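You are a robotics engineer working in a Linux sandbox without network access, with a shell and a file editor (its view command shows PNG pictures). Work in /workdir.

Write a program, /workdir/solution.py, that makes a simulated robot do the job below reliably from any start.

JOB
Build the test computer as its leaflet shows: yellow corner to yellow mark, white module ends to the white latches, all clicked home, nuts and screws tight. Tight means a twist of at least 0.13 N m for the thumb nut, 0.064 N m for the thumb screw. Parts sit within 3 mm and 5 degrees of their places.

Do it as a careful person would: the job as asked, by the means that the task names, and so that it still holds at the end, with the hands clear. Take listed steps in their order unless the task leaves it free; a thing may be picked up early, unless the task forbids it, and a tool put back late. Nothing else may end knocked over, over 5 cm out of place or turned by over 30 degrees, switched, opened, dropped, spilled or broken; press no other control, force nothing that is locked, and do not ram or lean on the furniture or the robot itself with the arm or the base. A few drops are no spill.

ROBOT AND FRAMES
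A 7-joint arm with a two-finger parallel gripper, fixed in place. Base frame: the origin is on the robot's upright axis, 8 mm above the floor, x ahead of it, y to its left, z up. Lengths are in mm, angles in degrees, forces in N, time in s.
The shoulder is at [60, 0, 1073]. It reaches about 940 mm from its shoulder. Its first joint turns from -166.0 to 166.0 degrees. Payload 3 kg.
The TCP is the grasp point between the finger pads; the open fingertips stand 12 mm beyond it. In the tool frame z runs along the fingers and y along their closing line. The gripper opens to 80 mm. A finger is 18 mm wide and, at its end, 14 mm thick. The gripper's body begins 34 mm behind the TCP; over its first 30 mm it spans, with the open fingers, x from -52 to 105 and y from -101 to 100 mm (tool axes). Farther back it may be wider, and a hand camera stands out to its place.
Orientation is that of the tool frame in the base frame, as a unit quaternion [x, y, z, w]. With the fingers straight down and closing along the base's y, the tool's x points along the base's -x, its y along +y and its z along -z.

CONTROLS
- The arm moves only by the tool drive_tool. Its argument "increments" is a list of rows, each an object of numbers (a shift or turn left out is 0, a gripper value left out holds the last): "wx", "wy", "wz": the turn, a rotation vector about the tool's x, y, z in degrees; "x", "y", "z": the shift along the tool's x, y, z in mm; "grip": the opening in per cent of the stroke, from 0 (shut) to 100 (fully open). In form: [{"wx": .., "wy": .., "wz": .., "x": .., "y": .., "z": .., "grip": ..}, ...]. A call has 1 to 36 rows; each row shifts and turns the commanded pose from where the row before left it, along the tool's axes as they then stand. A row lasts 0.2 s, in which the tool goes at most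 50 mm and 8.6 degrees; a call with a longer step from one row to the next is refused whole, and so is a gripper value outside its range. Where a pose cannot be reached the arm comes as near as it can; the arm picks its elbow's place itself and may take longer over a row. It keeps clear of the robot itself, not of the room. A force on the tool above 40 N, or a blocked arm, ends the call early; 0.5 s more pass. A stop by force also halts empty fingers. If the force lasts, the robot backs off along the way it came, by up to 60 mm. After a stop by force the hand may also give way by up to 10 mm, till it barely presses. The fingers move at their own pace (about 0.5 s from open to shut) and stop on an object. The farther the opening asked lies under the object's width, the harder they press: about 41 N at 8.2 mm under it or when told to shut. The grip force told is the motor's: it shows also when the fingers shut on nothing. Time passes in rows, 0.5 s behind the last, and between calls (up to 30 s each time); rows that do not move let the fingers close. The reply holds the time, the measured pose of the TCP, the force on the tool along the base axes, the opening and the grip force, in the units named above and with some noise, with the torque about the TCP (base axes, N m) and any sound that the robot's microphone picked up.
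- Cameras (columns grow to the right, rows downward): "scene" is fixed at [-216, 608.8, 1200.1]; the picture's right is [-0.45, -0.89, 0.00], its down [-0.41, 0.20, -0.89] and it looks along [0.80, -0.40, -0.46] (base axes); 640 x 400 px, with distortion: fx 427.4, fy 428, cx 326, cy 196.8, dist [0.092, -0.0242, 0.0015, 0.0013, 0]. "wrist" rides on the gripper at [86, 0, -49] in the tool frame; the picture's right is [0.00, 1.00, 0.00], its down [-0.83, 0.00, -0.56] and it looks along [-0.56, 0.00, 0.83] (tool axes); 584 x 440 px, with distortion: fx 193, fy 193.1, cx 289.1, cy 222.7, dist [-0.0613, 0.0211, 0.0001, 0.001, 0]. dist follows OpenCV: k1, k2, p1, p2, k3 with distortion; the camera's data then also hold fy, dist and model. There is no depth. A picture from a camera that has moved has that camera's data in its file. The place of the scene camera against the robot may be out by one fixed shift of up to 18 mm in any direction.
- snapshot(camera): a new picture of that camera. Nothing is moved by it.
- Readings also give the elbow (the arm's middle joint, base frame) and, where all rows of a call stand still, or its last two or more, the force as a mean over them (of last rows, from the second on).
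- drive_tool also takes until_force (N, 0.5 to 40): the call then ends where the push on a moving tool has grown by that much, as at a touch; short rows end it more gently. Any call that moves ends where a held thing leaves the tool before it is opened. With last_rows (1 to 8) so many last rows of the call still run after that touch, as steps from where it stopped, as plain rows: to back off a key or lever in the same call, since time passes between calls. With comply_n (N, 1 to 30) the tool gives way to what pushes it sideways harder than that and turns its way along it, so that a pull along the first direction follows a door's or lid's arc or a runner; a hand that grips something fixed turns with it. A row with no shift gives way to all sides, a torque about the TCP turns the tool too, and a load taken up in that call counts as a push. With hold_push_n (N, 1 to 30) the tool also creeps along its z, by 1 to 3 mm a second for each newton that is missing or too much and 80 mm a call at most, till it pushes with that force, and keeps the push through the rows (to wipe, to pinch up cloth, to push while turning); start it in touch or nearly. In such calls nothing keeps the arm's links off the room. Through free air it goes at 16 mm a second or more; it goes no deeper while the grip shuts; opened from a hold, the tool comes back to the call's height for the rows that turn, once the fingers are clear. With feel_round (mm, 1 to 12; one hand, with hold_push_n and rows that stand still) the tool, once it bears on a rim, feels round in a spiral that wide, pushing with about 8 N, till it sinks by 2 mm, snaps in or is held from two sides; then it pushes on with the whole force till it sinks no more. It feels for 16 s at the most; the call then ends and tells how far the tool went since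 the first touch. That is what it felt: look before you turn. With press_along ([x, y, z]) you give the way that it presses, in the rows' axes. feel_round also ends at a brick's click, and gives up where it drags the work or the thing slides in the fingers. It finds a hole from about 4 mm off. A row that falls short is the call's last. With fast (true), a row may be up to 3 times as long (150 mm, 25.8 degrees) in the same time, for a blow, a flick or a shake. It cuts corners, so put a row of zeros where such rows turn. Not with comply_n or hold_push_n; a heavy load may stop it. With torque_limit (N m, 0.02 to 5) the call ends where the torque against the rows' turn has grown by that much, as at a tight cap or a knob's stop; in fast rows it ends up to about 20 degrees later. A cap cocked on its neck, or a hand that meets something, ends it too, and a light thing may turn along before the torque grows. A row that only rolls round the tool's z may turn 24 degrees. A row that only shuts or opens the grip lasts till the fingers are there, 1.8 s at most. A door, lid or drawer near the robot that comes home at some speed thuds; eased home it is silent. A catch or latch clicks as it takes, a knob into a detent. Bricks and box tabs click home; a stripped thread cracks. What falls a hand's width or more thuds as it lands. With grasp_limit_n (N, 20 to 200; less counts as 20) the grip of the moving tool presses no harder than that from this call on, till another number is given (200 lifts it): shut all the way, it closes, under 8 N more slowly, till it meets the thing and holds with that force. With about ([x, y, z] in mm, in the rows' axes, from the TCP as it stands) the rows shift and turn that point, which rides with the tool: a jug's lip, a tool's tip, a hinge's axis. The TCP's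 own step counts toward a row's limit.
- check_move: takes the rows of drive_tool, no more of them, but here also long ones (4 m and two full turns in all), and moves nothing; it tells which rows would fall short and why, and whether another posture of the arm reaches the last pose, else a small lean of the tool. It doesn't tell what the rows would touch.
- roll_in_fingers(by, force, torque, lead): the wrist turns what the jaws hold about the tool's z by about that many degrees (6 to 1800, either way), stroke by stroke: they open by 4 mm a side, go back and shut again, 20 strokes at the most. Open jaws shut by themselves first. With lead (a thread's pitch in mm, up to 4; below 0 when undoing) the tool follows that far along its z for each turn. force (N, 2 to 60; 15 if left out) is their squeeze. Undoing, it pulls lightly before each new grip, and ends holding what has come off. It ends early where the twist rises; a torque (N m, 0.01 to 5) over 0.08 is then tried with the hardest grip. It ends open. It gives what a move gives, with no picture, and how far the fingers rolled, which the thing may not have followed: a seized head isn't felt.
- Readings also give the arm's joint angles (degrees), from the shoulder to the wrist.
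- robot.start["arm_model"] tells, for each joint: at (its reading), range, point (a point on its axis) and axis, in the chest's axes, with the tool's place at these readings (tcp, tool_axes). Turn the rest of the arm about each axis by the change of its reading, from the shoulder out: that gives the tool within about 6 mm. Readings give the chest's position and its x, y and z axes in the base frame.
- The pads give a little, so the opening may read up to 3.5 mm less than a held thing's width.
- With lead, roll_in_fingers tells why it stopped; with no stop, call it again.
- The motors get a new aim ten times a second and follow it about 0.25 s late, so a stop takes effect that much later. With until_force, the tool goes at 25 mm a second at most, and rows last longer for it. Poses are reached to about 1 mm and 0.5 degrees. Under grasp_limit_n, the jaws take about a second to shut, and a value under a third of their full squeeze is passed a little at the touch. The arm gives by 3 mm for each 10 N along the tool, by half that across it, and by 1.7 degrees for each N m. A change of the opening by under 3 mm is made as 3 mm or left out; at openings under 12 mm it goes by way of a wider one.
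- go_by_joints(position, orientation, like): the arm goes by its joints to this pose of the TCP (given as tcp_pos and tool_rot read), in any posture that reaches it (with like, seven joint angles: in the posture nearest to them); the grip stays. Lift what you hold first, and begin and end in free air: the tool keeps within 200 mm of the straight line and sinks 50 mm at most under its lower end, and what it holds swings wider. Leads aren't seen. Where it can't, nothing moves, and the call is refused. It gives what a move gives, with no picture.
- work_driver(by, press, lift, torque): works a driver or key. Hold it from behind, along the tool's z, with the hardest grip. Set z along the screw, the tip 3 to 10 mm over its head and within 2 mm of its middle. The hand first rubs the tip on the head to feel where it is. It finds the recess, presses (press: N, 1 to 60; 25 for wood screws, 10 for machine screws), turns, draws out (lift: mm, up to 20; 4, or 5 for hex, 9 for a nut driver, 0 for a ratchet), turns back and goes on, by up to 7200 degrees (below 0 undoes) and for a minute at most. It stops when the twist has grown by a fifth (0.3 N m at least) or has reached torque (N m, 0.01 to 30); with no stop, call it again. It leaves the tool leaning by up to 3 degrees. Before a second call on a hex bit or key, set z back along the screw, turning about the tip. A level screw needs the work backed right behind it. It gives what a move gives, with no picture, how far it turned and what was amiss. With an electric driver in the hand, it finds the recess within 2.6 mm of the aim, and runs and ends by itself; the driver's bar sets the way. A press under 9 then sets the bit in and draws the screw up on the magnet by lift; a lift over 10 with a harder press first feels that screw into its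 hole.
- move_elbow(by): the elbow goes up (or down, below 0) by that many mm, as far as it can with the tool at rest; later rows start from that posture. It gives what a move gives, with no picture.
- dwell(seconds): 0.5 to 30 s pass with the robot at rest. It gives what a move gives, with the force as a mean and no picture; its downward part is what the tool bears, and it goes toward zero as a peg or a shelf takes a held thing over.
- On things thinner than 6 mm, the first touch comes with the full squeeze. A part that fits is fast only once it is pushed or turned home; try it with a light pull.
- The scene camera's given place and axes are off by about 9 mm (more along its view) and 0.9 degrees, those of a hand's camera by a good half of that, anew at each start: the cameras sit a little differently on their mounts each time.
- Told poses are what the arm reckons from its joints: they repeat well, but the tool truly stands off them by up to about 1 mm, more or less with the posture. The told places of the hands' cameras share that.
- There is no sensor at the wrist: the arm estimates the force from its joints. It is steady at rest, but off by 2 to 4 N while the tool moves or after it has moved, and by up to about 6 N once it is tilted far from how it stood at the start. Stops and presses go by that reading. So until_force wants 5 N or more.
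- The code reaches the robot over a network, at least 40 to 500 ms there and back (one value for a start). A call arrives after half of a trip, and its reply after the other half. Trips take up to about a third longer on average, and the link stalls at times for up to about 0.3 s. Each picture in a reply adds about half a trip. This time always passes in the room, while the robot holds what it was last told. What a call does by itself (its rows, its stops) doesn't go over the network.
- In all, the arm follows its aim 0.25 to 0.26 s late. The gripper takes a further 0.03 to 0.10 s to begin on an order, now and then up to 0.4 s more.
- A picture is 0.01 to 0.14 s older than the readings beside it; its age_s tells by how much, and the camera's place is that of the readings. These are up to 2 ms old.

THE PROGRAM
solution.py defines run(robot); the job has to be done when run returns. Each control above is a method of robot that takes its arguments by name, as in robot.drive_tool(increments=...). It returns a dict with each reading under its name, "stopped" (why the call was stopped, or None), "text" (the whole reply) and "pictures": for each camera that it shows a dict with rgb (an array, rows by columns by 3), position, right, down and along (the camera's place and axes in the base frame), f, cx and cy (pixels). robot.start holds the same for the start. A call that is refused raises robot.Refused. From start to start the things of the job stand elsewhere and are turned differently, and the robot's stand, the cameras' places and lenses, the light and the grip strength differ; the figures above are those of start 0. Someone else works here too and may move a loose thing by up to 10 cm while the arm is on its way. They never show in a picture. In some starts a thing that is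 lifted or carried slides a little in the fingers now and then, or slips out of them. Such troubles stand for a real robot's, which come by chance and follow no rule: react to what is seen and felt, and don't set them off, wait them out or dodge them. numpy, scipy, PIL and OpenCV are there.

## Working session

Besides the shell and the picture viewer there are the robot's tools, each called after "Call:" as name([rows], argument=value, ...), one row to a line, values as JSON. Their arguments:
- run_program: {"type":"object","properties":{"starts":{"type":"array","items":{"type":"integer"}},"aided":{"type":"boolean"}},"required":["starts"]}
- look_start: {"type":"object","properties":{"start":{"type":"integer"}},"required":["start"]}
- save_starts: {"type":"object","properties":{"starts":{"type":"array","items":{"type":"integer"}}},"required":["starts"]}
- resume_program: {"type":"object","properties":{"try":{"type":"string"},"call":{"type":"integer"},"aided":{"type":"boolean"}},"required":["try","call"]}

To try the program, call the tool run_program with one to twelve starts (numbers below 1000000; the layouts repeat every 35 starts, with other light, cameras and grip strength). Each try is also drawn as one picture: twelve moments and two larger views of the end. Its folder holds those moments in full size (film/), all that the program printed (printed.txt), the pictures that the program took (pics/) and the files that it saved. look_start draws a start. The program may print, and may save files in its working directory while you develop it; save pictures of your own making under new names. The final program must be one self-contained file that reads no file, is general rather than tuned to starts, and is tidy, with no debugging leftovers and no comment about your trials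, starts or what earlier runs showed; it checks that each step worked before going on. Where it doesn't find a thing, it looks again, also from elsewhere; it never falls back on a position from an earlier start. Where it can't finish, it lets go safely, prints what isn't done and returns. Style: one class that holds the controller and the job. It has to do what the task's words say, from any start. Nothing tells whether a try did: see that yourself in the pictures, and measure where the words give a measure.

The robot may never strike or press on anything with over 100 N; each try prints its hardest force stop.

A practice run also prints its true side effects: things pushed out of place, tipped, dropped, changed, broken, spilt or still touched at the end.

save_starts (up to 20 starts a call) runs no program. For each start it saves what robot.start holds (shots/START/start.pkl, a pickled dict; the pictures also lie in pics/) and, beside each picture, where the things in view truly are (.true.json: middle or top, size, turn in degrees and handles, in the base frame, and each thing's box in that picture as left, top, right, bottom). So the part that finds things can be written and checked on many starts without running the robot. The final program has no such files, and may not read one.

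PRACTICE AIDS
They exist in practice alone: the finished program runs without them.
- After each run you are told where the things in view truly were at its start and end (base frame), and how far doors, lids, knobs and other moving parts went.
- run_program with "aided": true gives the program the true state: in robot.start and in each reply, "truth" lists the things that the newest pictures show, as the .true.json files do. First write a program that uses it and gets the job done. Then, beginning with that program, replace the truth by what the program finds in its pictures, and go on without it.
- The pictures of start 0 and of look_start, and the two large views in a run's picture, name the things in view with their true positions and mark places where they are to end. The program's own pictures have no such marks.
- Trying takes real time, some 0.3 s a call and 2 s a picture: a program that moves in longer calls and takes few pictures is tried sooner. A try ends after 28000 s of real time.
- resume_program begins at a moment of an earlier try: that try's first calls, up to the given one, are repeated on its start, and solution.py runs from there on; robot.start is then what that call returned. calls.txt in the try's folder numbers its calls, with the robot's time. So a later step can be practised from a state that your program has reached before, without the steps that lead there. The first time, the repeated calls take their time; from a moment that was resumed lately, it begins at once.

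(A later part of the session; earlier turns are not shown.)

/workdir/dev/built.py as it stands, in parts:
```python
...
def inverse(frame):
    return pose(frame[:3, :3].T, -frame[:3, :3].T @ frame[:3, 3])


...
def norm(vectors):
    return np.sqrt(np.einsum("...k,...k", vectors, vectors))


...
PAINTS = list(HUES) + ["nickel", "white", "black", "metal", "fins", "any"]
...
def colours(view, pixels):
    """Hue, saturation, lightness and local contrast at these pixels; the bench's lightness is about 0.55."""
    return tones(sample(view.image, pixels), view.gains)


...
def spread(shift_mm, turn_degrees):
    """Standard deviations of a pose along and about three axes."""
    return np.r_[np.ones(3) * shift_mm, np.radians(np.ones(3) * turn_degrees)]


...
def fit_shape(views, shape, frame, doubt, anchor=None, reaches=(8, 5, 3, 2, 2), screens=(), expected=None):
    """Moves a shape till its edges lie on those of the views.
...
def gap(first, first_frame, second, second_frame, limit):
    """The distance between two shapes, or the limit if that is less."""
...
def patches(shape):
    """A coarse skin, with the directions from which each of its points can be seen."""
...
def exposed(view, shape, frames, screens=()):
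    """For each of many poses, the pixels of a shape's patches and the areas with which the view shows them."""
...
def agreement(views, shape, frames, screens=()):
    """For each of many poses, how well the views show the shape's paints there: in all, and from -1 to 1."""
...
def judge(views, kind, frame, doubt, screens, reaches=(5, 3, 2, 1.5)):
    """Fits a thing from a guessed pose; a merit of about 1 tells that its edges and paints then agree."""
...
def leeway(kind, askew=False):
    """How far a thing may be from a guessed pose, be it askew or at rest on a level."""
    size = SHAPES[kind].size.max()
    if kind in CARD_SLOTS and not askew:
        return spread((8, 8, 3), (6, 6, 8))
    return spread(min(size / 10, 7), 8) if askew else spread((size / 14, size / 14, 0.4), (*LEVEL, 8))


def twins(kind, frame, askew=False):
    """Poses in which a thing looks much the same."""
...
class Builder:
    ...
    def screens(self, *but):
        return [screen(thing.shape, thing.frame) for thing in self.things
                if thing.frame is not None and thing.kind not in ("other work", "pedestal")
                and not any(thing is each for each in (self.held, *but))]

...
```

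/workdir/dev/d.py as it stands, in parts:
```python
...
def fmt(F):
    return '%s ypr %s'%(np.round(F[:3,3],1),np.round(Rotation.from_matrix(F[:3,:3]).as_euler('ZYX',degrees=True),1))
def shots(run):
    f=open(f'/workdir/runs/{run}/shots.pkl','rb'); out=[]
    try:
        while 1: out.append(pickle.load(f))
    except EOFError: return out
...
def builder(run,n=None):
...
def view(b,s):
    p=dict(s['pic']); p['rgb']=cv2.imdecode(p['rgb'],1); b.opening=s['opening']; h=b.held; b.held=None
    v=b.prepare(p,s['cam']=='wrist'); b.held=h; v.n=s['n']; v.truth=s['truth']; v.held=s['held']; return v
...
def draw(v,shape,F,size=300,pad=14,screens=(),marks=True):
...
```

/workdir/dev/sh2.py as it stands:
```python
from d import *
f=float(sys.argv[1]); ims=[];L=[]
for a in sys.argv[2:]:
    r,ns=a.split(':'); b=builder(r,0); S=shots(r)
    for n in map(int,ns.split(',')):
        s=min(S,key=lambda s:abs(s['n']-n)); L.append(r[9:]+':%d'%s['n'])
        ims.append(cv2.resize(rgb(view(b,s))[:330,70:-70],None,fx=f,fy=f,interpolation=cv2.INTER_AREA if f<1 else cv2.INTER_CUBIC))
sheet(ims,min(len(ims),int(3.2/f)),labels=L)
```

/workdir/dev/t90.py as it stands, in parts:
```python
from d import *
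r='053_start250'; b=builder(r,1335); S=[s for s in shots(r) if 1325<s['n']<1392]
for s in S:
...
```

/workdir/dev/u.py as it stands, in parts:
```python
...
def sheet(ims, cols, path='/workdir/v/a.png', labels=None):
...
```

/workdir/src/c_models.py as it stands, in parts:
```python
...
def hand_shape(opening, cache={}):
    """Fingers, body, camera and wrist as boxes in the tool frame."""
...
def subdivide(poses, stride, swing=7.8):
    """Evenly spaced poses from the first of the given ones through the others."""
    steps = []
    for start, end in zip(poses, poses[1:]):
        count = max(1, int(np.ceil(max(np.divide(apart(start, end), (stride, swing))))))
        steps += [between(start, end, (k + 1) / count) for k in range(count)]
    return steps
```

```bash
cd /workdir/dev; export OMP_NUM_THREADS=1 OPENBLAS_NUM_THREADS=1; cat > t91.py <<'E'
from d import *
r='053_start250'; b=builder(r,1363); S=[s for s in shots(r) if s['n']==1366]
v=view(b,S[0]); goal=v.tool
print(fmt(inverse(b.board)@b.aim), '->', fmt(inverse(b.board)@goal))
for t in subdivide([b.aim,goal],8):
    out=[]
    for op in (27.8,50,80):
        h=hand_shape(op)
        g=[(round(float(gap(h,t,x.shape,x.frame,40.)),1),x.kind) for x in b.things if x.frame is not None]
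        out.append(sorted(g)[:2])
    print(np.round((inverse(b.board)@t)[:3,3]),out)
E
python3 t91.py; python3 sh2.py 0.8 053_start250:1355,1366,1369,1372; cat ../src/c_models.py | sed -n 1,192p
```

```text
[-205.9  -30.1   30.1] ypr [ 175.4  -14.  -180. ] -> [-120.3  -50.5   86.4] ypr [175.5  -0.  179.7]
[-200.  -32.   34.] [[(5.9, 'sound card'), (33.5, 'thumb screw')], [(5.9, 'sound card'), (37.3, 'card rack')], [(5.9, 'sound card'), (36.5, 'card rack')]]
[-194.  -33.   38.] [[(9.8, 'sound card'), (38.1, 'thumb screw')], [(9.8, 'sound card'), (39.5, 'network card')], [(9.8, 'sound card'), (39.2, 'board')]]
[-188.  -34.   42.] [[(15.1, 'sound card'), (37.6, 'network card')], [(15.1, 'sound card'), (37.6, 'network card')], [(15.1, 'sound card'), (37.5, 'board')]]
[-181.  -36.   46.] [[(16.9, 'sound card'), (37.3, 'network card')], [(16.9, 'sound card'), (37.1, 'board')], [(16.9, 'sound card'), (36.2, 'board')]]
[-175.  -37.   50.] [[(18.9, 'sound card'), (36.7, 'board')], [(18.9, 'sound card'), (35.4, 'board')], [(18.9, 'sound card'), (34.7, 'board')]]
[-169.  -39.   54.] [[(16.1, 'sound card'), (36.8, 'board')], [(15.3, 'sound card'), (35.4, 'board')], [(14.2, 'sound card'), (34.8, 'board')]]
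[-163.  -40.   58.] [[(11.2, 'sound card'), (38.4, 'board')], [(10.4, 'sound card'), (36.9, 'board')], [(9.2, 'sound card'), (36.6, 'board')]]
[-157.  -42.   62.] [[(6.5, 'sound card'), (40.0, 'board')], [(5.6, 'sound card'), (39.8, 'board')], [(4.4, 'sound card'), (39.7, 'board')]]
[-151.  -43.   66.] [[(1.5, 'sound card'), (40.0, 'board')], [(0.3, 'sound card'), (40.0, 'board')], [(-0.6, 'sound card'), (39.8, 'network card')]]
[-145.  -45.   70.] [[(4.0, 'sound card'), (38.5, 'network card')], [(-3.9, 'sound card'), (35.5, 'network card')], [(-4.0, 'sound card'), (34.2, 'network card')]]
[-139.  -46.   74.] [[(4.9, 'sound card'), (34.2, 'network card')], [(0.3, 'sound card'), (30.0, 'network card')], [(0.3, 'sound card'), (28.5, 'network card')]]
[-133.  -48.   78.] [[(7.4, 'sound card'), (30.7, 'network card')], [(4.5, 'sound card'), (25.6, 'network card')], [(4.6, 'sound card'), (23.8, 'network card')]]
[-126.  -49.   82.] [[(11.7, 'sound card'), (28.9, 'network card')], [(9.4, 'sound card'), (22.9, 'network card')], [(9.5, 'sound card'), (20.9, 'network card')]]
[-120.  -51.   86.] [[(18.0, 'sound card'), (29.2, 'network card')], [(16.1, 'sound card'), (22.8, 'network card')], [(16.3, 'sound card'), (20.5, 'network card')]]
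from b_vision import *  # DEV
# ---------------------------------------------------------------- the kit

# The board's frame: origin in the middle of its top face, y toward the screw rail, z up.
BENCH = -21.6
SOCKET = (55.0, -5.0, 4.0)
SINK_SEAT = (55.0, -5.0, 8.4)
FAN_SEAT = (55.0, -5.0, 44.4)
STUDS = [(55.0, -57.0), (55.0, 47.0)]
STUD_TOP = 28.7
MODULE_SLOTS = [(x, -5.0, 3.0) for x in (-7.0, 117.0, -29.0, 139.0)]
CARD_SLOTS = {"sound card": (-138.0, 45.0, 3.0), "network card": (-98.0, 45.0, 3.0),
              "graphics card": (-58.0, 45.0, 3.0)}
SCREW_HOLES = [(x, 135.0) for x in (-138.0, -98.0, -58.0)]
RACK_SLOTS = {"sound card": (-45.0, 0.0, 6.0), "network card": (0.0, 0.0, 6.0), "graphics card": (45.0, 0.0, 6.0)}
RAIL_TOP = 70.5
PORT = (55.0, -100.0, 3.0)


def corners(middle, inner, leg, z):
    """Four black angles round a rectangle with the half widths inner."""
    solids = []
    for signs in itertools.product((-1, 1), repeat=2):
        near, far, end = (np.array(middle[:2]) + np.multiply(signs, np.add(inner, k)) for k in (0, 2.4, -leg))
        solids += [block((near[0], far[0]), (end[1], far[1]), z, "black"),
                   block((end[0], far[0]), (near[1], far[1]), z, "black")]
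    return solids


def board_shape():
    solids = [block(329.8, (-131.8, 149.7), (BENCH, -10.7), "black"), block(305, 244, (-1.6, 0), "teal"),
              block(about(SOCKET[0], 44.1), about(SOCKET[1], 44.1), (0, 0.4), "white"),
              block(about(SOCKET[0], 30), about(SOCKET[1], 30), (2.8, 3.2), "yellow"),
              block(about(PORT[0], 16.2), about(PORT[1], 8.6), (0, 14.1), "metal"),
              block((88, 140), (-116.1, -105.8), (0, 11.4), "white"), rod(-62, -62, 20, (0, 3.2), "metal"),
              block((-128.7, -87.8), (-92, -52), (0, 8.6), "metal"), block((5, 102), (79, 86), (0, 8), "any", False),
              block((-160, -36), (126.1, 143.9), (58.5, RAIL_TOP), "black")]
    solids += corners(SOCKET, (19.3, 19.3), 7, (0.4, 5.5))
    solids += [block(about(x, 8), (126.1, 143.9), (-10.7, 58.5), "black") for x in (-156, -40)]
    solids += [rod(x, y, 4.2, (RAIL_TOP, RAIL_TOP + 0.05), "any") for x, y in SCREW_HOLES]
    solids += [block(x, (98, 122), (0, top), "metal") for x, top in (
        ((0, 16), 27.3), ((22, 40), 29.3), ((48, 78), 12.4), ((86, 102), 27.3), ((110, 140), 15.4))]
    for name, (x, y, _) in CARD_SLOTS.items():
        solids.append(block(about(x, 8.8), about(y, 94.8), (0, 9.9), "red" if name == "graphics card" else "white"))
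    for x, y, _ in MODULE_SLOTS:
        solids += [block(about(x, 8.4), about(y, 143.6), (0, 9.7), "black"),
                   block(about(x, 7), (-81.9, -76.8), (0, 12.8), "white")]
    for x, y in STUDS:
        solids += [rod(x, y, 9, (0, 11.1), "metal"), rod(x, y, 4.8, (11.1, STUD_TOP), "metal")]
    return make_shape(solids, 4)


def card_shape(paint, end, top, *extras):
    """Origin in the middle of the gold edge, y toward the bracket, z up."""
    return make_shape([block(1.6, (end, 77), (7, top), paint), block(1.7, 84, (0, 7), "yellow"),
                       block(17.8, (77, 78.5), (9, 69), "metal"), block(17.8, (78.5, 98.3), (67.5, 69), "metal"),
                       rod(0, 89.8, 6, (69, 69.05), "any"), block((-7.8, -0.8), (60.6, 77), (21.5, 39), "metal"), *extras])


def sink_shape():
    solids = [block(78, 56, (5.5, 36), "fins"), block(21.5, 124, (4, 6.4), "fins"),
              block(36, 36, (0, 5.5), "metal", False)]
    solids += [rod(0, y, 6, (6.4, 6.45), "black") for y in (-52, 52)]
    return make_shape(solids + corners((0, 0), (30.4, 25.4), 7, (36, 41)))


SHAPES = {
    "board": board_shape(),
    "processor": make_shape([block(37.5, 37.5, (0, 1.1), "green"), block(32.5, 32.5, (1.1, 4.2), "white")] + [
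        block((-18.8, -18.8 + side), (-18.8, -8.8 - side), (1.3, 4.4), "yellow", False) for side in (2, 5, 8)], 2),
    "heat sink": sink_shape(),
    "thumb nut": make_shape([rod(0, 0, 11.8, (0, 16.2), "metal"), rod(0, 0, 17.7, (16.2, 30), "yellow")], 1.5),
    "cooler fan": make_shape([block(60, 50, (0.2, 15.3), "black"), rod(0, 0, 44, (15.3, 15.6), "copper"),
                              rod(0, 0, 38, (0.1, 0.2), "copper", False),
                              block(30, 2.6, (0, 0.1), "black"), block(2.6, 30, (0, 0.1), "black")]),
    "memory module": make_shape([block(6, (-52.5, 66.3), (7, 38), "blue"), block(6, (-66.3, -52.5), (7, 15), "blue"),
                                 block(6.3, (-66.4, -52.5), (15, 38), "white"), block(1.4, 133, (0, 7), "any", False)]),
    "sound card": card_shape("yellow", -58, 59),
    "network card": card_shape("green", -48, 52.9),
    "graphics card": card_shape("red", -70, 63, block((-12.8, -0.8), (-61.5, 51.6), (14.3, 56.8), "red")),
    "thumb screw": make_shape([rod(0, 0, 3.2, (0, 7.3), "nickel"), rod(0, 0, 6.4, (7.3, 13.2), "nickel"),
                               rod(0, 0, 13.8, (13.2, 25), "nickel")], 1.2),
    "boot stick": make_shape([block(17.1, 8.2, (12, 44.4), "orange"), block(12, 4.5, (0, 12), "metal")], 2),
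    "processor stand": make_shape([block(44, 44, (0, 3.3), "pink"), block(22, 22, (3.3, 13), "pink")]),
    "stick stand": make_shape([block(40, 30, (0, 14), "pink")]),
    "module tray": make_shape([block(104, 145, (0, 12.8), "pink")], 4),
    "card rack": make_shape([block(135.2, 96.2, (0, 12.8), "pink"), block((33, 40.6), 80, (12.8, 19), "pink")] + [
        block(about(x, 2.7), 85.6, (12.8, 12.85), "any") for x, _, _ in RACK_SLOTS.values()], 4),
    "screw stand": make_shape([block(107.5, 29.8, (0, 10.8), "pink")] + [
        rod(x, 0, 3.8, (10.8, 10.85), "any") for x in (-38, 0, 38)]),
    "label feeder": make_shape([block(119, (-49.5, 59), (0, 73.2), "black"), block(90, (-83.3, -8), (74.8, 75.4), "white")], 6),
    "leaflet": make_shape([block(420, (0, 1.4), (0, 297), "white"), block(410, (1.4, 90), (-10, 290), "any", False),
                           block((82, 163), (-0.3, 0), (12, 81), "teal")], 10),
    "bench": make_shape([block((x, x + 200), (0, 700), (-0.5, 0), "any") for x in range(-600, 600, 200)], 8),
    "backdrop": make_shape([block(1800, (0, 100), (0, 300), "any", False)], 25),
    "flanks": make_shape([block((side * 490, side * 1100), (0, 100), (0, 300), "any", False) for side in (-1, 1)], 25),
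    "other work": make_shape([block(x, y, (0, top), "any", False) for x, y, top in (
        ((492, 540), (92, 175), 20), ((525, 540), (-170, -95), 32), ((540, 1100), (-195, 400), 45),
        ((-570, -1100), (-195, 400), 55))], 25),
    "pedestal": make_shape([block((-330, 110), 510, (-600, -320), "any", False),
                            rod(0, 0, 250, (-330, 80), "any", False), rod(-260, 190, 110, (-330, 600), "any", False)], 25),
    "joint": make_shape([rod(0, 0, 150, 130, "any", False)], 60),
}
BACKDROP = shift(0, 250, BENCH) @ turn(X, -26.8)
FRONT_EDGE = shift(0, -195, BENCH)
FEEDER = shift(-470, 76, BENCH)
CRUISE, INLAND = 115.0, 130.0


# ---------------------------------------------------------------- the robot's build

def hand_shape(opening, cache={}):
    """Fingers, body, camera and wrist as boxes in the tool frame."""
    half = round(opening) / 2
    if half not in cache:
        solids = [block(width, (side * (half + inner), side * (half + outer)), z, "any", False)
                  for side in (-1, 1) for width, inner, outer, z in (
                      (18, 0, 14.5, (4, 12)), (18.5, 0, 16.5, (-1, 4)), (19, 0, 18.5, (-6, -1)),
                      (20, 3, 22, (-15, -6)), (21, 3, 26.5, (-34, -15)))]
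        solids += [block(x, y, z, "any", False) for x, y, z in (
            (40, 202, (-52, -34)), (52, 204, (-75, -52)), (64, 208, (-126, -75)), ((-53, -20), 36, (-86, -42)),
            ((20, 80), 12, (-92, -56)), ((70, 95), 28, (-72, -34)), ((95, 100), 28, (-72, -41)),
            ((100, 105.5), 28, (-72, -48)), ((-85, -10), (-85, -10), (-150, -103)))]
        cache[half] = make_shape(solids + [rod(0, 0, 96, (-262, -100), "any", False)], 60)
    return cache[half]


UPPER_ARM, FOREARM, ELBOW_OFFSET, WRIST_OFFSET, WRIST_BULGE, HAND_LENGTH = 316.0, 384.0, 82.5, 88.0, 70.0, 207.0


def postures(tool, shoulder, limits):
    """The arm's postures for a tool pose, over a range of angles of its last joint."""
    last = np.radians(np.tile(np.arange(limits[6, 0] + 2, limits[6, 1], 1.0), 2))[:, None]
    branch = np.repeat([[1], [-1]], len(last) // 2, axis=0)
    x, y, z = tool[:3, :3].T
    outward, axis6 = np.sin(last) * y - np.cos(last) * x, np.sin(last) * x + np.cos(last) * y
    wrist = tool[:3, 3] - shoulder - HAND_LENGTH * z - WRIST_OFFSET * outward
    a, b = 2 * (UPPER_ARM * FOREARM - ELBOW_OFFSET ** 2), 2 * ELBOW_OFFSET * (UPPER_ARM + FOREARM)
    stretch = (norm(wrist) ** 2 - UPPER_ARM ** 2 - FOREARM ** 2 - 2 * ELBOW_OFFSET ** 2) / np.hypot(a, b)
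    bend = (np.arctan2(b, a) + np.arccos(np.clip(stretch, -1, 1)))[:, None]
    along = UPPER_ARM * np.cos(bend) + ELBOW_OFFSET * np.sin(bend) + FOREARM
    across = ELBOW_OFFSET * (np.cos(bend) - 1) - UPPER_ARM * np.sin(bend)
    flat = wrist - axis6 * np.sum(wrist * axis6, 1, keepdims=True)
    cosine = along / norm(flat)[:, None]
    axis5 = cosine * unit(flat) + branch * np.sqrt(np.maximum(1 - cosine ** 2, 0)) * np.cross(axis6, unit(flat))
    inward = (wrist - along * axis5) / across
    axis4, axis3 = np.cross(axis5, inward), np.cos(bend) * axis5 - np.sin(bend) * inward

    def angle(first, second, axis):
        return np.arctan2(np.sum(np.cross(first, second) * axis, 1), np.sum(first * second, 1))

    axis2 = unit(np.cross(Z, axis3))
    axis2 *= np.where(np.sum(axis2 * axis4, 1) < 0, -1, 1)[:, None]
    joints = np.degrees(np.column_stack([
        np.arctan2(-axis2[:, 0], axis2[:, 1]), angle(Z, axis3, axis2), angle(axis2, axis4, axis3), bend,
        angle(axis4, axis6, axis5), (angle(axis5, z, axis6) + 1.5) % (2 * np.pi) - 1.5, last]))
    slack = np.minimum(joints - limits[:, 0], limits[:, 1] - joints).min(1)
    real = (np.abs(stretch) < 1) & (np.abs(cosine[:, 0]) < 1) & (slack > 0)
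    swivel = np.degrees(angle(unit(np.cross(Z, wrist)), axis4, unit(wrist)))
    elbow = UPPER_ARM * axis3 + ELBOW_OFFSET * np.cross(axis4, axis3)
    return Record(joints=joints[real], slack=slack[real], swivel=swivel[real],
                  wrist=wrist[real] + shoulder, elbow=elbow[real] + shoulder, bulge=WRIST_BULGE * axis6[real])


DOWNWARD = pose(np.diag([-1.0, 1.0, -1.0]))


def from_polar(shoulder, values):
    """The tool pose for bearing, radius, height, sideward and inward lean, and roll."""
    bearing, radius, height, sideward, inward, roll = values
    return (shift(*shoulder[:2]) @ turn(Z, bearing) @ nudge([radius, 0, height, *np.radians([sideward, inward, 0])])
            @ DOWNWARD @ turn(Z, roll))


def to_polar(shoulder, tool, joints):
    """The reverse of from_polar, with the roll counted as the wrist's joints count it."""
    place = tool[:3, 3] - shoulder
    z = turn(Z, -heading(place))[:3, :3] @ tool[:3, 2]
    lean = unit(np.cross(z, Z)) * np.degrees(np.arccos(np.clip(-z[2], -1, 1)))
    roll = joints[6] + joints[4] * np.cos(np.radians(joints[5]))
    values = np.array([heading(place), norm(place[:2]), tool[2, 3], lean[0], lean[1], roll])
    values[5] += heading((inverse(from_polar(shoulder, values)) @ tool)[:, 0])
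    return values


def subdivide(poses, stride, swing=7.8):
    """Evenly spaced poses from the first of the given ones through the others."""
    steps = []
    for start, end in zip(poses, poses[1:]):
        count = max(1, int(np.ceil(max(np.divide(apart(start, end), (stride, swing))))))
        steps += [between(start, end, (k + 1) / count) for k in range(count)]
    return steps
```

View /workdir/v/a.png

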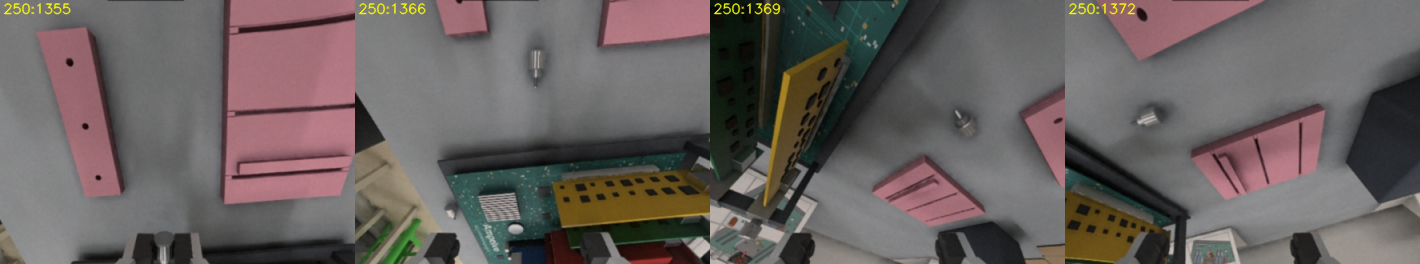

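```bash
cd /workdir; grep -n "find_way\|self.follow(\|self.travel(" src/*.py | cut -c1-170; for r in 053_start250 053_start258; do grep -E "^# " runs/$r/log.txt | grep -E "close memory|MISHAP|PLAN memory|hover memory|level" | cut -c1-170 | head -42; echo; done
```

```text
src/e_arm.py:194:    def find_way(self, goal, opening, tries=100):
src/e_arm.py:203:                arrived, tries = self.follow(path, opening), tries - 1
src/e_arm.py:211:                self.find_way(goal, opening, 6) or (self.go_home() and self.find_way(goal, opening, 20))):
src/e_arm.py:227:        return all(self.free(tool, self.opening) > needed for tool in path) and self.follow(path, None)
src/e_arm.py:233:        if not (self.find_way(home, None, 5) or self.swing_up() or self.find_way(home, None)):
src/f_sight.py:50:        self.travel(tool, None if self.held else 80)
src/f_sight.py:89:                self.travel(from_polar(self.shoulder, (bearing, 430, height, 0, 0, 0)))
src/f_sight.py:98:                self.travel(from_polar(self.shoulder, (heading(place), norm(place[:2]) - inward,
src/g_hand.py:8:        self.travel(thing.frame @ grip.tool @ shift(z=-HOVER), grip.opening)
src/g_hand.py:154:        self.travel(seat @ shift(0, ahead[1, 3], entry.high) @ inverse(self.held.grip))
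src/g_hand.py:176:        self.travel(shift(z=HOVER) @ tool, 0)
src/g_hand.py:189:        self.travel(inland if self.reachable(inland) and self.free(inland, self.opening) > 12 else tool)
src/g_hand.py:210:        self.travel(move.tool @ shift(z=-HOVER), move.opening)
src/g_hand.py:230:        self.travel(tool @ shift(z=-HOVER), thread.opening)
src/g_hand.py:275:        self.travel(shift(z=CRUISE) @ tool)
src/h_job.py:149:            self.find_way(self.home(), None)
# 70 t=112 MISHAP stopped in row 4: the held thing left the tool; the commanded pose is now the measured one ['carry_out', 'pick', 'glide', 'drive']
# 80 t=124 level 0.49 [13.2  2.1]
# 147 t=247 level 2.42 [0.1 0. ]
# 343 t=804 level 1.63 [0.1 0.1]
# 557 t=1473 close memory module 1.45 [201.3  93.6 -16. ] ypr [-1.4  0.  -0. ]
# 557 t=1473 PLAN memory module fit 30 [ 0.   0.  42.2] ypr [-90.   0. 180.] -> [-7. -5.  3.] ypr [0. 0. 0.]
# 560 t=1477 hover memory module 4.34 1.45 [1.  0.1 0.1] 
# 577 t=1506 level [ 0.4 -0.9  5.7] ypr [ 0.  -0.1 -0. ] F [1.23, -0.15, 5.59] T [-0.07, 0.27, 0.27] op 5.6 {}
# 605 t=1549 close memory module 0.99 [227.3  92.9 -16. ] ypr [-1.4  0.  -0. ]
# 605 t=1549 PLAN memory module fit 30 [ 0.   0.  42.2] ypr [-90.   0. 180.] -> [117.  -5.   3.] ypr [0. 0. 0.]
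# 608 t=1553 hover memory module 4.44 0.99 [ 0.9  0.2 -0.2] 
# 625 t=1582 level [-0.  -0.6  5.7] ypr [-0.  0. -0.] F [-1.69, -0.72, 7.21] T [-0.04, 0.13, 0.1] op 5.6 {}
# 653 t=1623 close memory module 0.85 [253.3  92.6 -16. ] ypr [-1.4  0.  -0. ]
# 653 t=1623 PLAN memory module fit 30 [ 0.   0.  42.2] ypr [-90.   0. 180.] -> [-29.  -5.   3.] ypr [0. 0. 0.]
# 656 t=1627 hover memory module 4.73 0.85 [ 0.8 -0.4 -0. ] 
# 659 t=1635 MISHAP stopped in row 5: the held thing left the tool; the commanded pose is now the measured one ['carry_out', 'pick', 'glide', 'drive']
# 670 t=1648 close memory module 0.89 [257.3 106.1 -15.6] ypr [178.9   5.1   0.4]
# 670 t=1648 level 0.03 [17.3 85. ]
# 670 t=1648 PLAN memory module fit 31 [ 0.   0.  42.2] ypr [ 90.   0. 180.] -> [-29.  -5.   3.] ypr [0. 0. 0.]
# 673 t=1655 hover memory module 3.33 0.89 [-1.1  0.  -0.1] 
# 689 t=1687 level [ 0.3 -0.7  5.8] ypr [-0.1  0.1  0.1] F [-1.41, -0.88, 8.69] T [-0.28, 0.16, 0.04] op 5.6 {}
# 706 t=1720 level [-0.1 -0.2  6.3] ypr [ 0.  -0.1  0.4] F [0.07, -0.98, 7.63] T [-0.19, 0.04, -0.04] op 5.6 {}
# 721 t=1746 level [-0.4 -1.6  6.2] ypr [-0.2  0.   0.3] F [-3.1, -0.31, 8.73] T [0.08, -0.14, -0.11] op 5.7 {}
# 742 t=1792 MISHAP the memory module did not click ['carry_out', 'tamp']
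# 752 t=1805 close memory module 0.77 [279.5  91.9 -15.9] ypr [-1.2  3.3 -0. ]
# 761 t=1817 close memory module 3.43 [-29.3   7.7  10.3] ypr [178.9  83.   -2.5]
# 770 t=1830 close memory module 3.41 [-29.3   8.   10.5] ypr [178.5  83.6  -2.9]
# 770 t=1830 level 0.0 [28.9  6.4]
# 770 t=1830 PLAN memory module rescue 911 [ -7.9 -47.9  24.8] ypr [ 90.   0. 106.] -> [357.9 -35.1  -1.5] ypr [-56.7  75.  -90.1]
# 773 t=1835 hover memory module 3.96 3.41 [ 1.  -1.1 -0. ] 
# 799 t=1882 close memory module 0.97 [397.  -11.8 -18.4] ypr [ -2.1 -90.   34.7]
# 808 t=1894 close memory module 1.22 [278.   94.8 -20.7] ypr [-1.2  0.   0. ]
# 817 t=1906 close memory module 0.99 [359.2 -36.2 -18.5] ypr [177.9  90.  145.3]
# 835 t=1931 close memory module 1.23 [277.4 114.3 -21.8] ypr [178.5  -0.   -0. ]
# 844 t=1946 close memory module 0.93 [397.2 -12.1 -18.6] ypr [ -2.6 -90.   35. ]
# 853 t=1961 close memory module 2.88 [247.7  99.  -10.7] ypr [-2.6 46.4  6.1]
# 907 t=2035 close memory module 0.99 [284.9  91.4 -15.8] ypr [-1.1 -4.9 -0.3]
# 907 t=2035 level 0.03 [18.  85.1]
# 907 t=2035 PLAN memory module fit 30 [ 0.   0.  42.2] ypr [-90.   0. 180.] -> [-29.  -5.   3.] ypr [0. 0. 0.]
# 910 t=2041 hover memory module 4.21 0.99 [ 0.   0.6 -0.4] 
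# 926 t=2070 level [-0.  -0.9  5.8] ypr [-0.  -0.1 -0. ] F [-1.31, -0.19, 8.38] T [-0.21, 0.16, -0.01] op 5.6 {}
# 954 t=2114 close memory module 3.51 [359.2 -36.3 -18.6] ypr [177.   90.  144.2]

# 110 t=149 MISHAP the heat sink is not where it was ['carry_out', 'pick']
# 157 t=230 level 2.56 [0. 0.]
# 230 t=342 level 1.72 [0.1 0. ]
# 384 t=802 level 1.76 [0.1 0.1]
# 595 t=1414 close memory module 1.12 [300.7  30.6 -16.4] ypr [ 0.7  0.  -0. ]
# 595 t=1414 PLAN memory module fit 31 [ 0.   0.  42.2] ypr [-90.   0. 180.] -> [-7. -5.  3.] ypr [0. 0. 0.]
# 598 t=1417 hover memory module 5.55 1.12 [-0.2 -0.7  1. ] 
# 614 t=1442 level [ 0.  -0.6  5.5] ypr [-0.1  0.   0. ] F [-4.84, 1.8, 8.33] T [-0.44, -0.14, 0.13] op 5.7 {}
# 643 t=1481 close memory module 1.7 [222.7  29.7 -16.2] ypr [ 0.7  0.  -0. ]
# 643 t=1481 PLAN memory module fit 31 [ 0.   0.  42.2] ypr [-90.   0. 180.] -> [117.  -5.   3.] ypr [0. 0. 0.]
# 646 t=1484 hover memory module 4.74 1.7 [-0.2 -0.4  0.4] 
# 662 t=1508 level [ 0.3 -1.   5.9] ypr [-0.1  0.1 -0. ] F [-2.4, 2.28, 8.22] T [-0.36, -0.03, 0.19] op 5.7 {}
# 690 t=1543 close memory module 0.83 [274.6  30.2 -16.2] ypr [ 0.8  0.  -0. ]
# 690 t=1543 PLAN memory module fit 31 [ 0.   0.  42.2] ypr [-90.   0. 180.] -> [-29.  -5.   3.] ypr [0. 0. 0.]
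# 693 t=1547 hover memory module 5.05 0.83 [-0.1 -0.8  0.6] 
# 696 t=1554 MISHAP stopped in row 4: the held thing left the tool; the commanded pose is now the measured one ['carry_out', 'pick', 'glide', 'drive']
# 707 t=1565 close memory module 0.76 [277.7  43.7 -15.7] ypr [-179.     4.6    0.5]
# 707 t=1565 level 0.0 [19.4 85.7]
# 707 t=1565 PLAN memory module fit 31 [ 0.   0.  42.2] ypr [ 90.   0. 180.] -> [-29.  -5.   3.] ypr [0. 0. 0.]
# 710 t=1571 hover memory module 3.68 0.76 [ 0.  -0.1 -0.3] 
# 726 t=1600 level [ 0.3 -1.   6.2] ypr [ 0.  -0.2  0. ] F [-3.68, 1.3, 7.26] T [-0.29, -0.36, 0.01] op 5.7 {}
# 743 t=1628 level [-0.3 -0.9  7. ] ypr [-0.   0.1  0.5] F [-5.67, -0.52, 12.41] T [-0.17, -0.24, -0.05] op 5.7 {}
# 764 t=1671 MISHAP the memory module did not click ['carry_out', 'tamp']
# 774 t=1682 close memory module 0.84 [249.3  29.6 -16.3] ypr [ 1.2  2.5 -0. ]
# 783 t=1691 close memory module 1.97 [-27.7   7.2   8.5] ypr [179.5 -25.2  -1.1]
# 783 t=1691 level 0.0 [29.  64.8]
# 783 t=1691 PLAN memory module fit 34 [ 0.   0.  42.2] ypr [ 90.   0. 180.] -> [-29.  -5.   3.] ypr [0. 0. 0.]
# 786 t=1696 hover memory module 3.99 1.97 [ 0.1 -0.2  0.3] 
# 787 t=1698 MISHAP stopped in row 6: the force on the tool changed by as much as was asked; the commanded pose now lies on the row's line, as far along as the tool got [
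# 799 t=1712 close memory module 0.81 [249.3  29.8 -16.4] ypr [ 1.2  2.5 -0. ]
# 808 t=1721 close memory module 2.35 [-28.6   7.2   9. ] ypr [179.6 -26.3  -1.3]
# 808 t=1721 level 0.0 [29.4 63.8]
# 808 t=1721 PLAN memory module fit 62 [ 0.   0.  42.2] ypr [-90.   0. 180.] -> [-29.  -5.   3.] ypr [0. 0. 0.]
# 812 t=1730 hover memory module 4.3 2.35 [ 0.1 -0.8  0.9] 
# 813 t=1733 MISHAP stopped in row 5: the force on the tool changed by as much as was asked; the commanded pose now lies on the row's line, as far along as the tool got [
# 824 t=1748 close memory module 0.93 [249.2  29.8 -16.4] ypr [ 1.2  2.5 -0. ]
# 833 t=1758 close memory module 2.37 [-28.1   7.    8.8] ypr [179.6 -25.6  -1.2]
# 833 t=1758 level 0.0 [29.3 64.5]
# 837 t=1798 MISHAP stopped in row 7: the force on the tool changed by as much as was asked; the commanded pose now lies on the row's line, as far along as the tool got [
# 848 t=1811 close memory module 1.97 [-31.  -13.8   9.5] ypr [179.9 -31.1   0. ]
# 848 t=1811 level 0.0 [29.4 58.9]
# 848 t=1811 PLAN memory module fit 36 [ 0.   0.  42.2] ypr [ 90.   0. 180.] -> [-29.  -5.   3.] ypr [0. 0. 0.]
```

```bash
cd /workdir/dev; export OMP_NUM_THREADS=1 OPENBLAS_NUM_THREADS=1; cat > t92.py <<'E'
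from d import *
ims=[]
for r,cp,ns,pos in (('053_start250',662,(662,674),(253.3,92.6,-16)),('053_start258',699,(699,711),(274.6,30.2,-16))):
    b=builder(r,cp); S=[s for s in shots(r) if ns[0]<s['n']<ns[1]]; V=[view(b,s) for s in S]
    th=min((t for t in b.things if t.kind=='memory module'),key=lambda t:norm((inverse(b.board)@t.frame)[:2,3]-pos[:2]))
    sc=b.screens(th); f0=th.trail[0]
    for g in [f0]+twins(th.kind,f0,True)[2:3]:
        j=judge(V[:3],th.kind,g,leeway(th.kind,True)/2,sc,(8,5,3,2,1.5))
        print(r,round(j.merit,2),fmt(inverse(b.board)@j.frame))
        for v in V:
            f,s=fit_shape([v],th.shape,j.frame,spread(.5,.5),reaches=(2,1.5),screens=sc)
            px,shown=exposed(v,th.shape,j.frame[None],sc); P=patches(th.shape).paint==PAINTS.index('white'); m=P&(shown[0]>0)
            c=colours(v,px[0,m])
            print('   ',v.n,round(s,2),np.round(agreement([v],th.shape,j.frame[None],sc)[1],2),'white light',np.round(c[2],2),'sat',np.round(c[1],2))
            ims.append(draw(v,th.shape,j.frame,340,screens=sc,marks=g is not f0))
sheet(ims,4)
E
python3 t92.py
```

```text
053_start250 0.89 [254.6  92.4 -16.1] ypr [-1.4 -1.4 -0. ]
    664 0.37 [0.51] white light [0.55 0.57 0.6  0.44 0.48 0.56 0.8  0.79 0.79 0.8  0.81] sat [0.17 0.14 0.09 0.19 0.14 0.11 0.06 0.06 0.05 0.06 0.06]
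    667 0.38 [0.16] white light [0.4  0.5  0.57 0.35 0.48 0.54 0.58 0.62 0.73 0.8  0.8 ] sat [0.1  0.08 0.07 0.11 0.09 0.07 0.12 0.11 0.09 0.06 0.06]
    670 0.25 [-0.02] white light [0.41 0.43 0.42 0.41 0.44 0.44 0.79 0.81] sat [0.16 0.14 0.13 0.17 0.16 0.14 0.06 0.07]
    673 0.39 [0.43] white light [0.42 0.41 0.46 0.42 0.41 0.46 0.56 0.6  0.62 0.72 0.72] sat [0.21 0.17 0.12 0.21 0.18 0.11 0.13 0.11 0.09 0.05 0.05]
053_start250 0.97 [257.2 106.1 -15.8] ypr [178.9   4.9   0.6]
    664 0.61 [0.92] white light [0.47 0.5  0.51 0.4  0.42 0.48 0.52 0.5 ] sat [0.13 0.02 0.01 0.27 0.23 0.03 0.03 0.01]
    667 0.26 [0.06] white light [0.59 0.62 0.63 0.55 0.59 0.62 0.58 0.61] sat [0.03 0.02 0.02 0.03 0.03 0.05 0.02 0.04]
    670 0.14 [0.03] white light [0.49 0.51 0.52 0.42 0.46 0.5  0.54 0.53] sat [0.02 0.01 0.03 0.04 0.02 0.02 0.02 0.02]
    673 0.42 [0.45] white light [0.43 0.5  0.58 0.4  0.44 0.51 0.58 0.6 ] sat [0.16 0.14 0.03 0.16 0.18 0.18 0.02 0.04]
053_start258 0.78 [275.1  30.4 -16.2] ypr [ 0.7 -0.3 -0. ]
    701 0.4 [0.48] white light [0.45 0.5  0.56 0.87] sat [0.21 0.18 0.11 0.06]
    704 0.4 [0.02] white light [0.65 0.7  0.71 0.61 0.69 0.71 0.61 0.65 0.7  0.78 0.77] sat [0.09 0.1  0.08 0.09 0.1  0.1  0.12 0.11 0.08 0.05 0.04]
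    707 0.23 [0.02] white light [0.36 0.39 0.4  0.33 0.36 0.39 0.92 0.93] sat [0.13 0.1  0.07 0.14 0.12 0.09 0.05 0.06]
    710 0.46 [0.5] white light [0.43 0.41 0.47 0.41 0.41 0.47 0.62 0.65 0.66 0.77 0.76] sat [0.16 0.14 0.08 0.14 0.13 0.08 0.12 0.11 0.1  0.05 0.05]
053_start258 0.73 [275.7  43.8 -16.2] ypr [-179.2    1.5    0.3]
    701 0.37 [0.61] white light [0.46 0.49 0.51 0.39 0.41 0.49 0.54 0.51] sat [0.09 0.02 0.02 0.16 0.18 0.04 0.   0.03]
    704 0.26 [-0.11] white light [0.56 0.55 0.55 0.54 0.58 0.57 0.55 0.55] sat [0.03 0.03 0.03 0.04 0.06 0.07 0.03 0.02]
    707 0.16 [0.06] white light [0.53 0.56 0.57 0.41 0.48 0.52 0.58 0.55] sat [0.04 0.02 0.02 0.03 0.04 0.04 0.02 0.02]
    710 0.39 [0.39] white light [0.48 0.52 0.56 0.46 0.48 0.48 0.57 0.57] sat [0.14 0.17 0.02 0.14 0.19 0.24 0.02 0.05]
```

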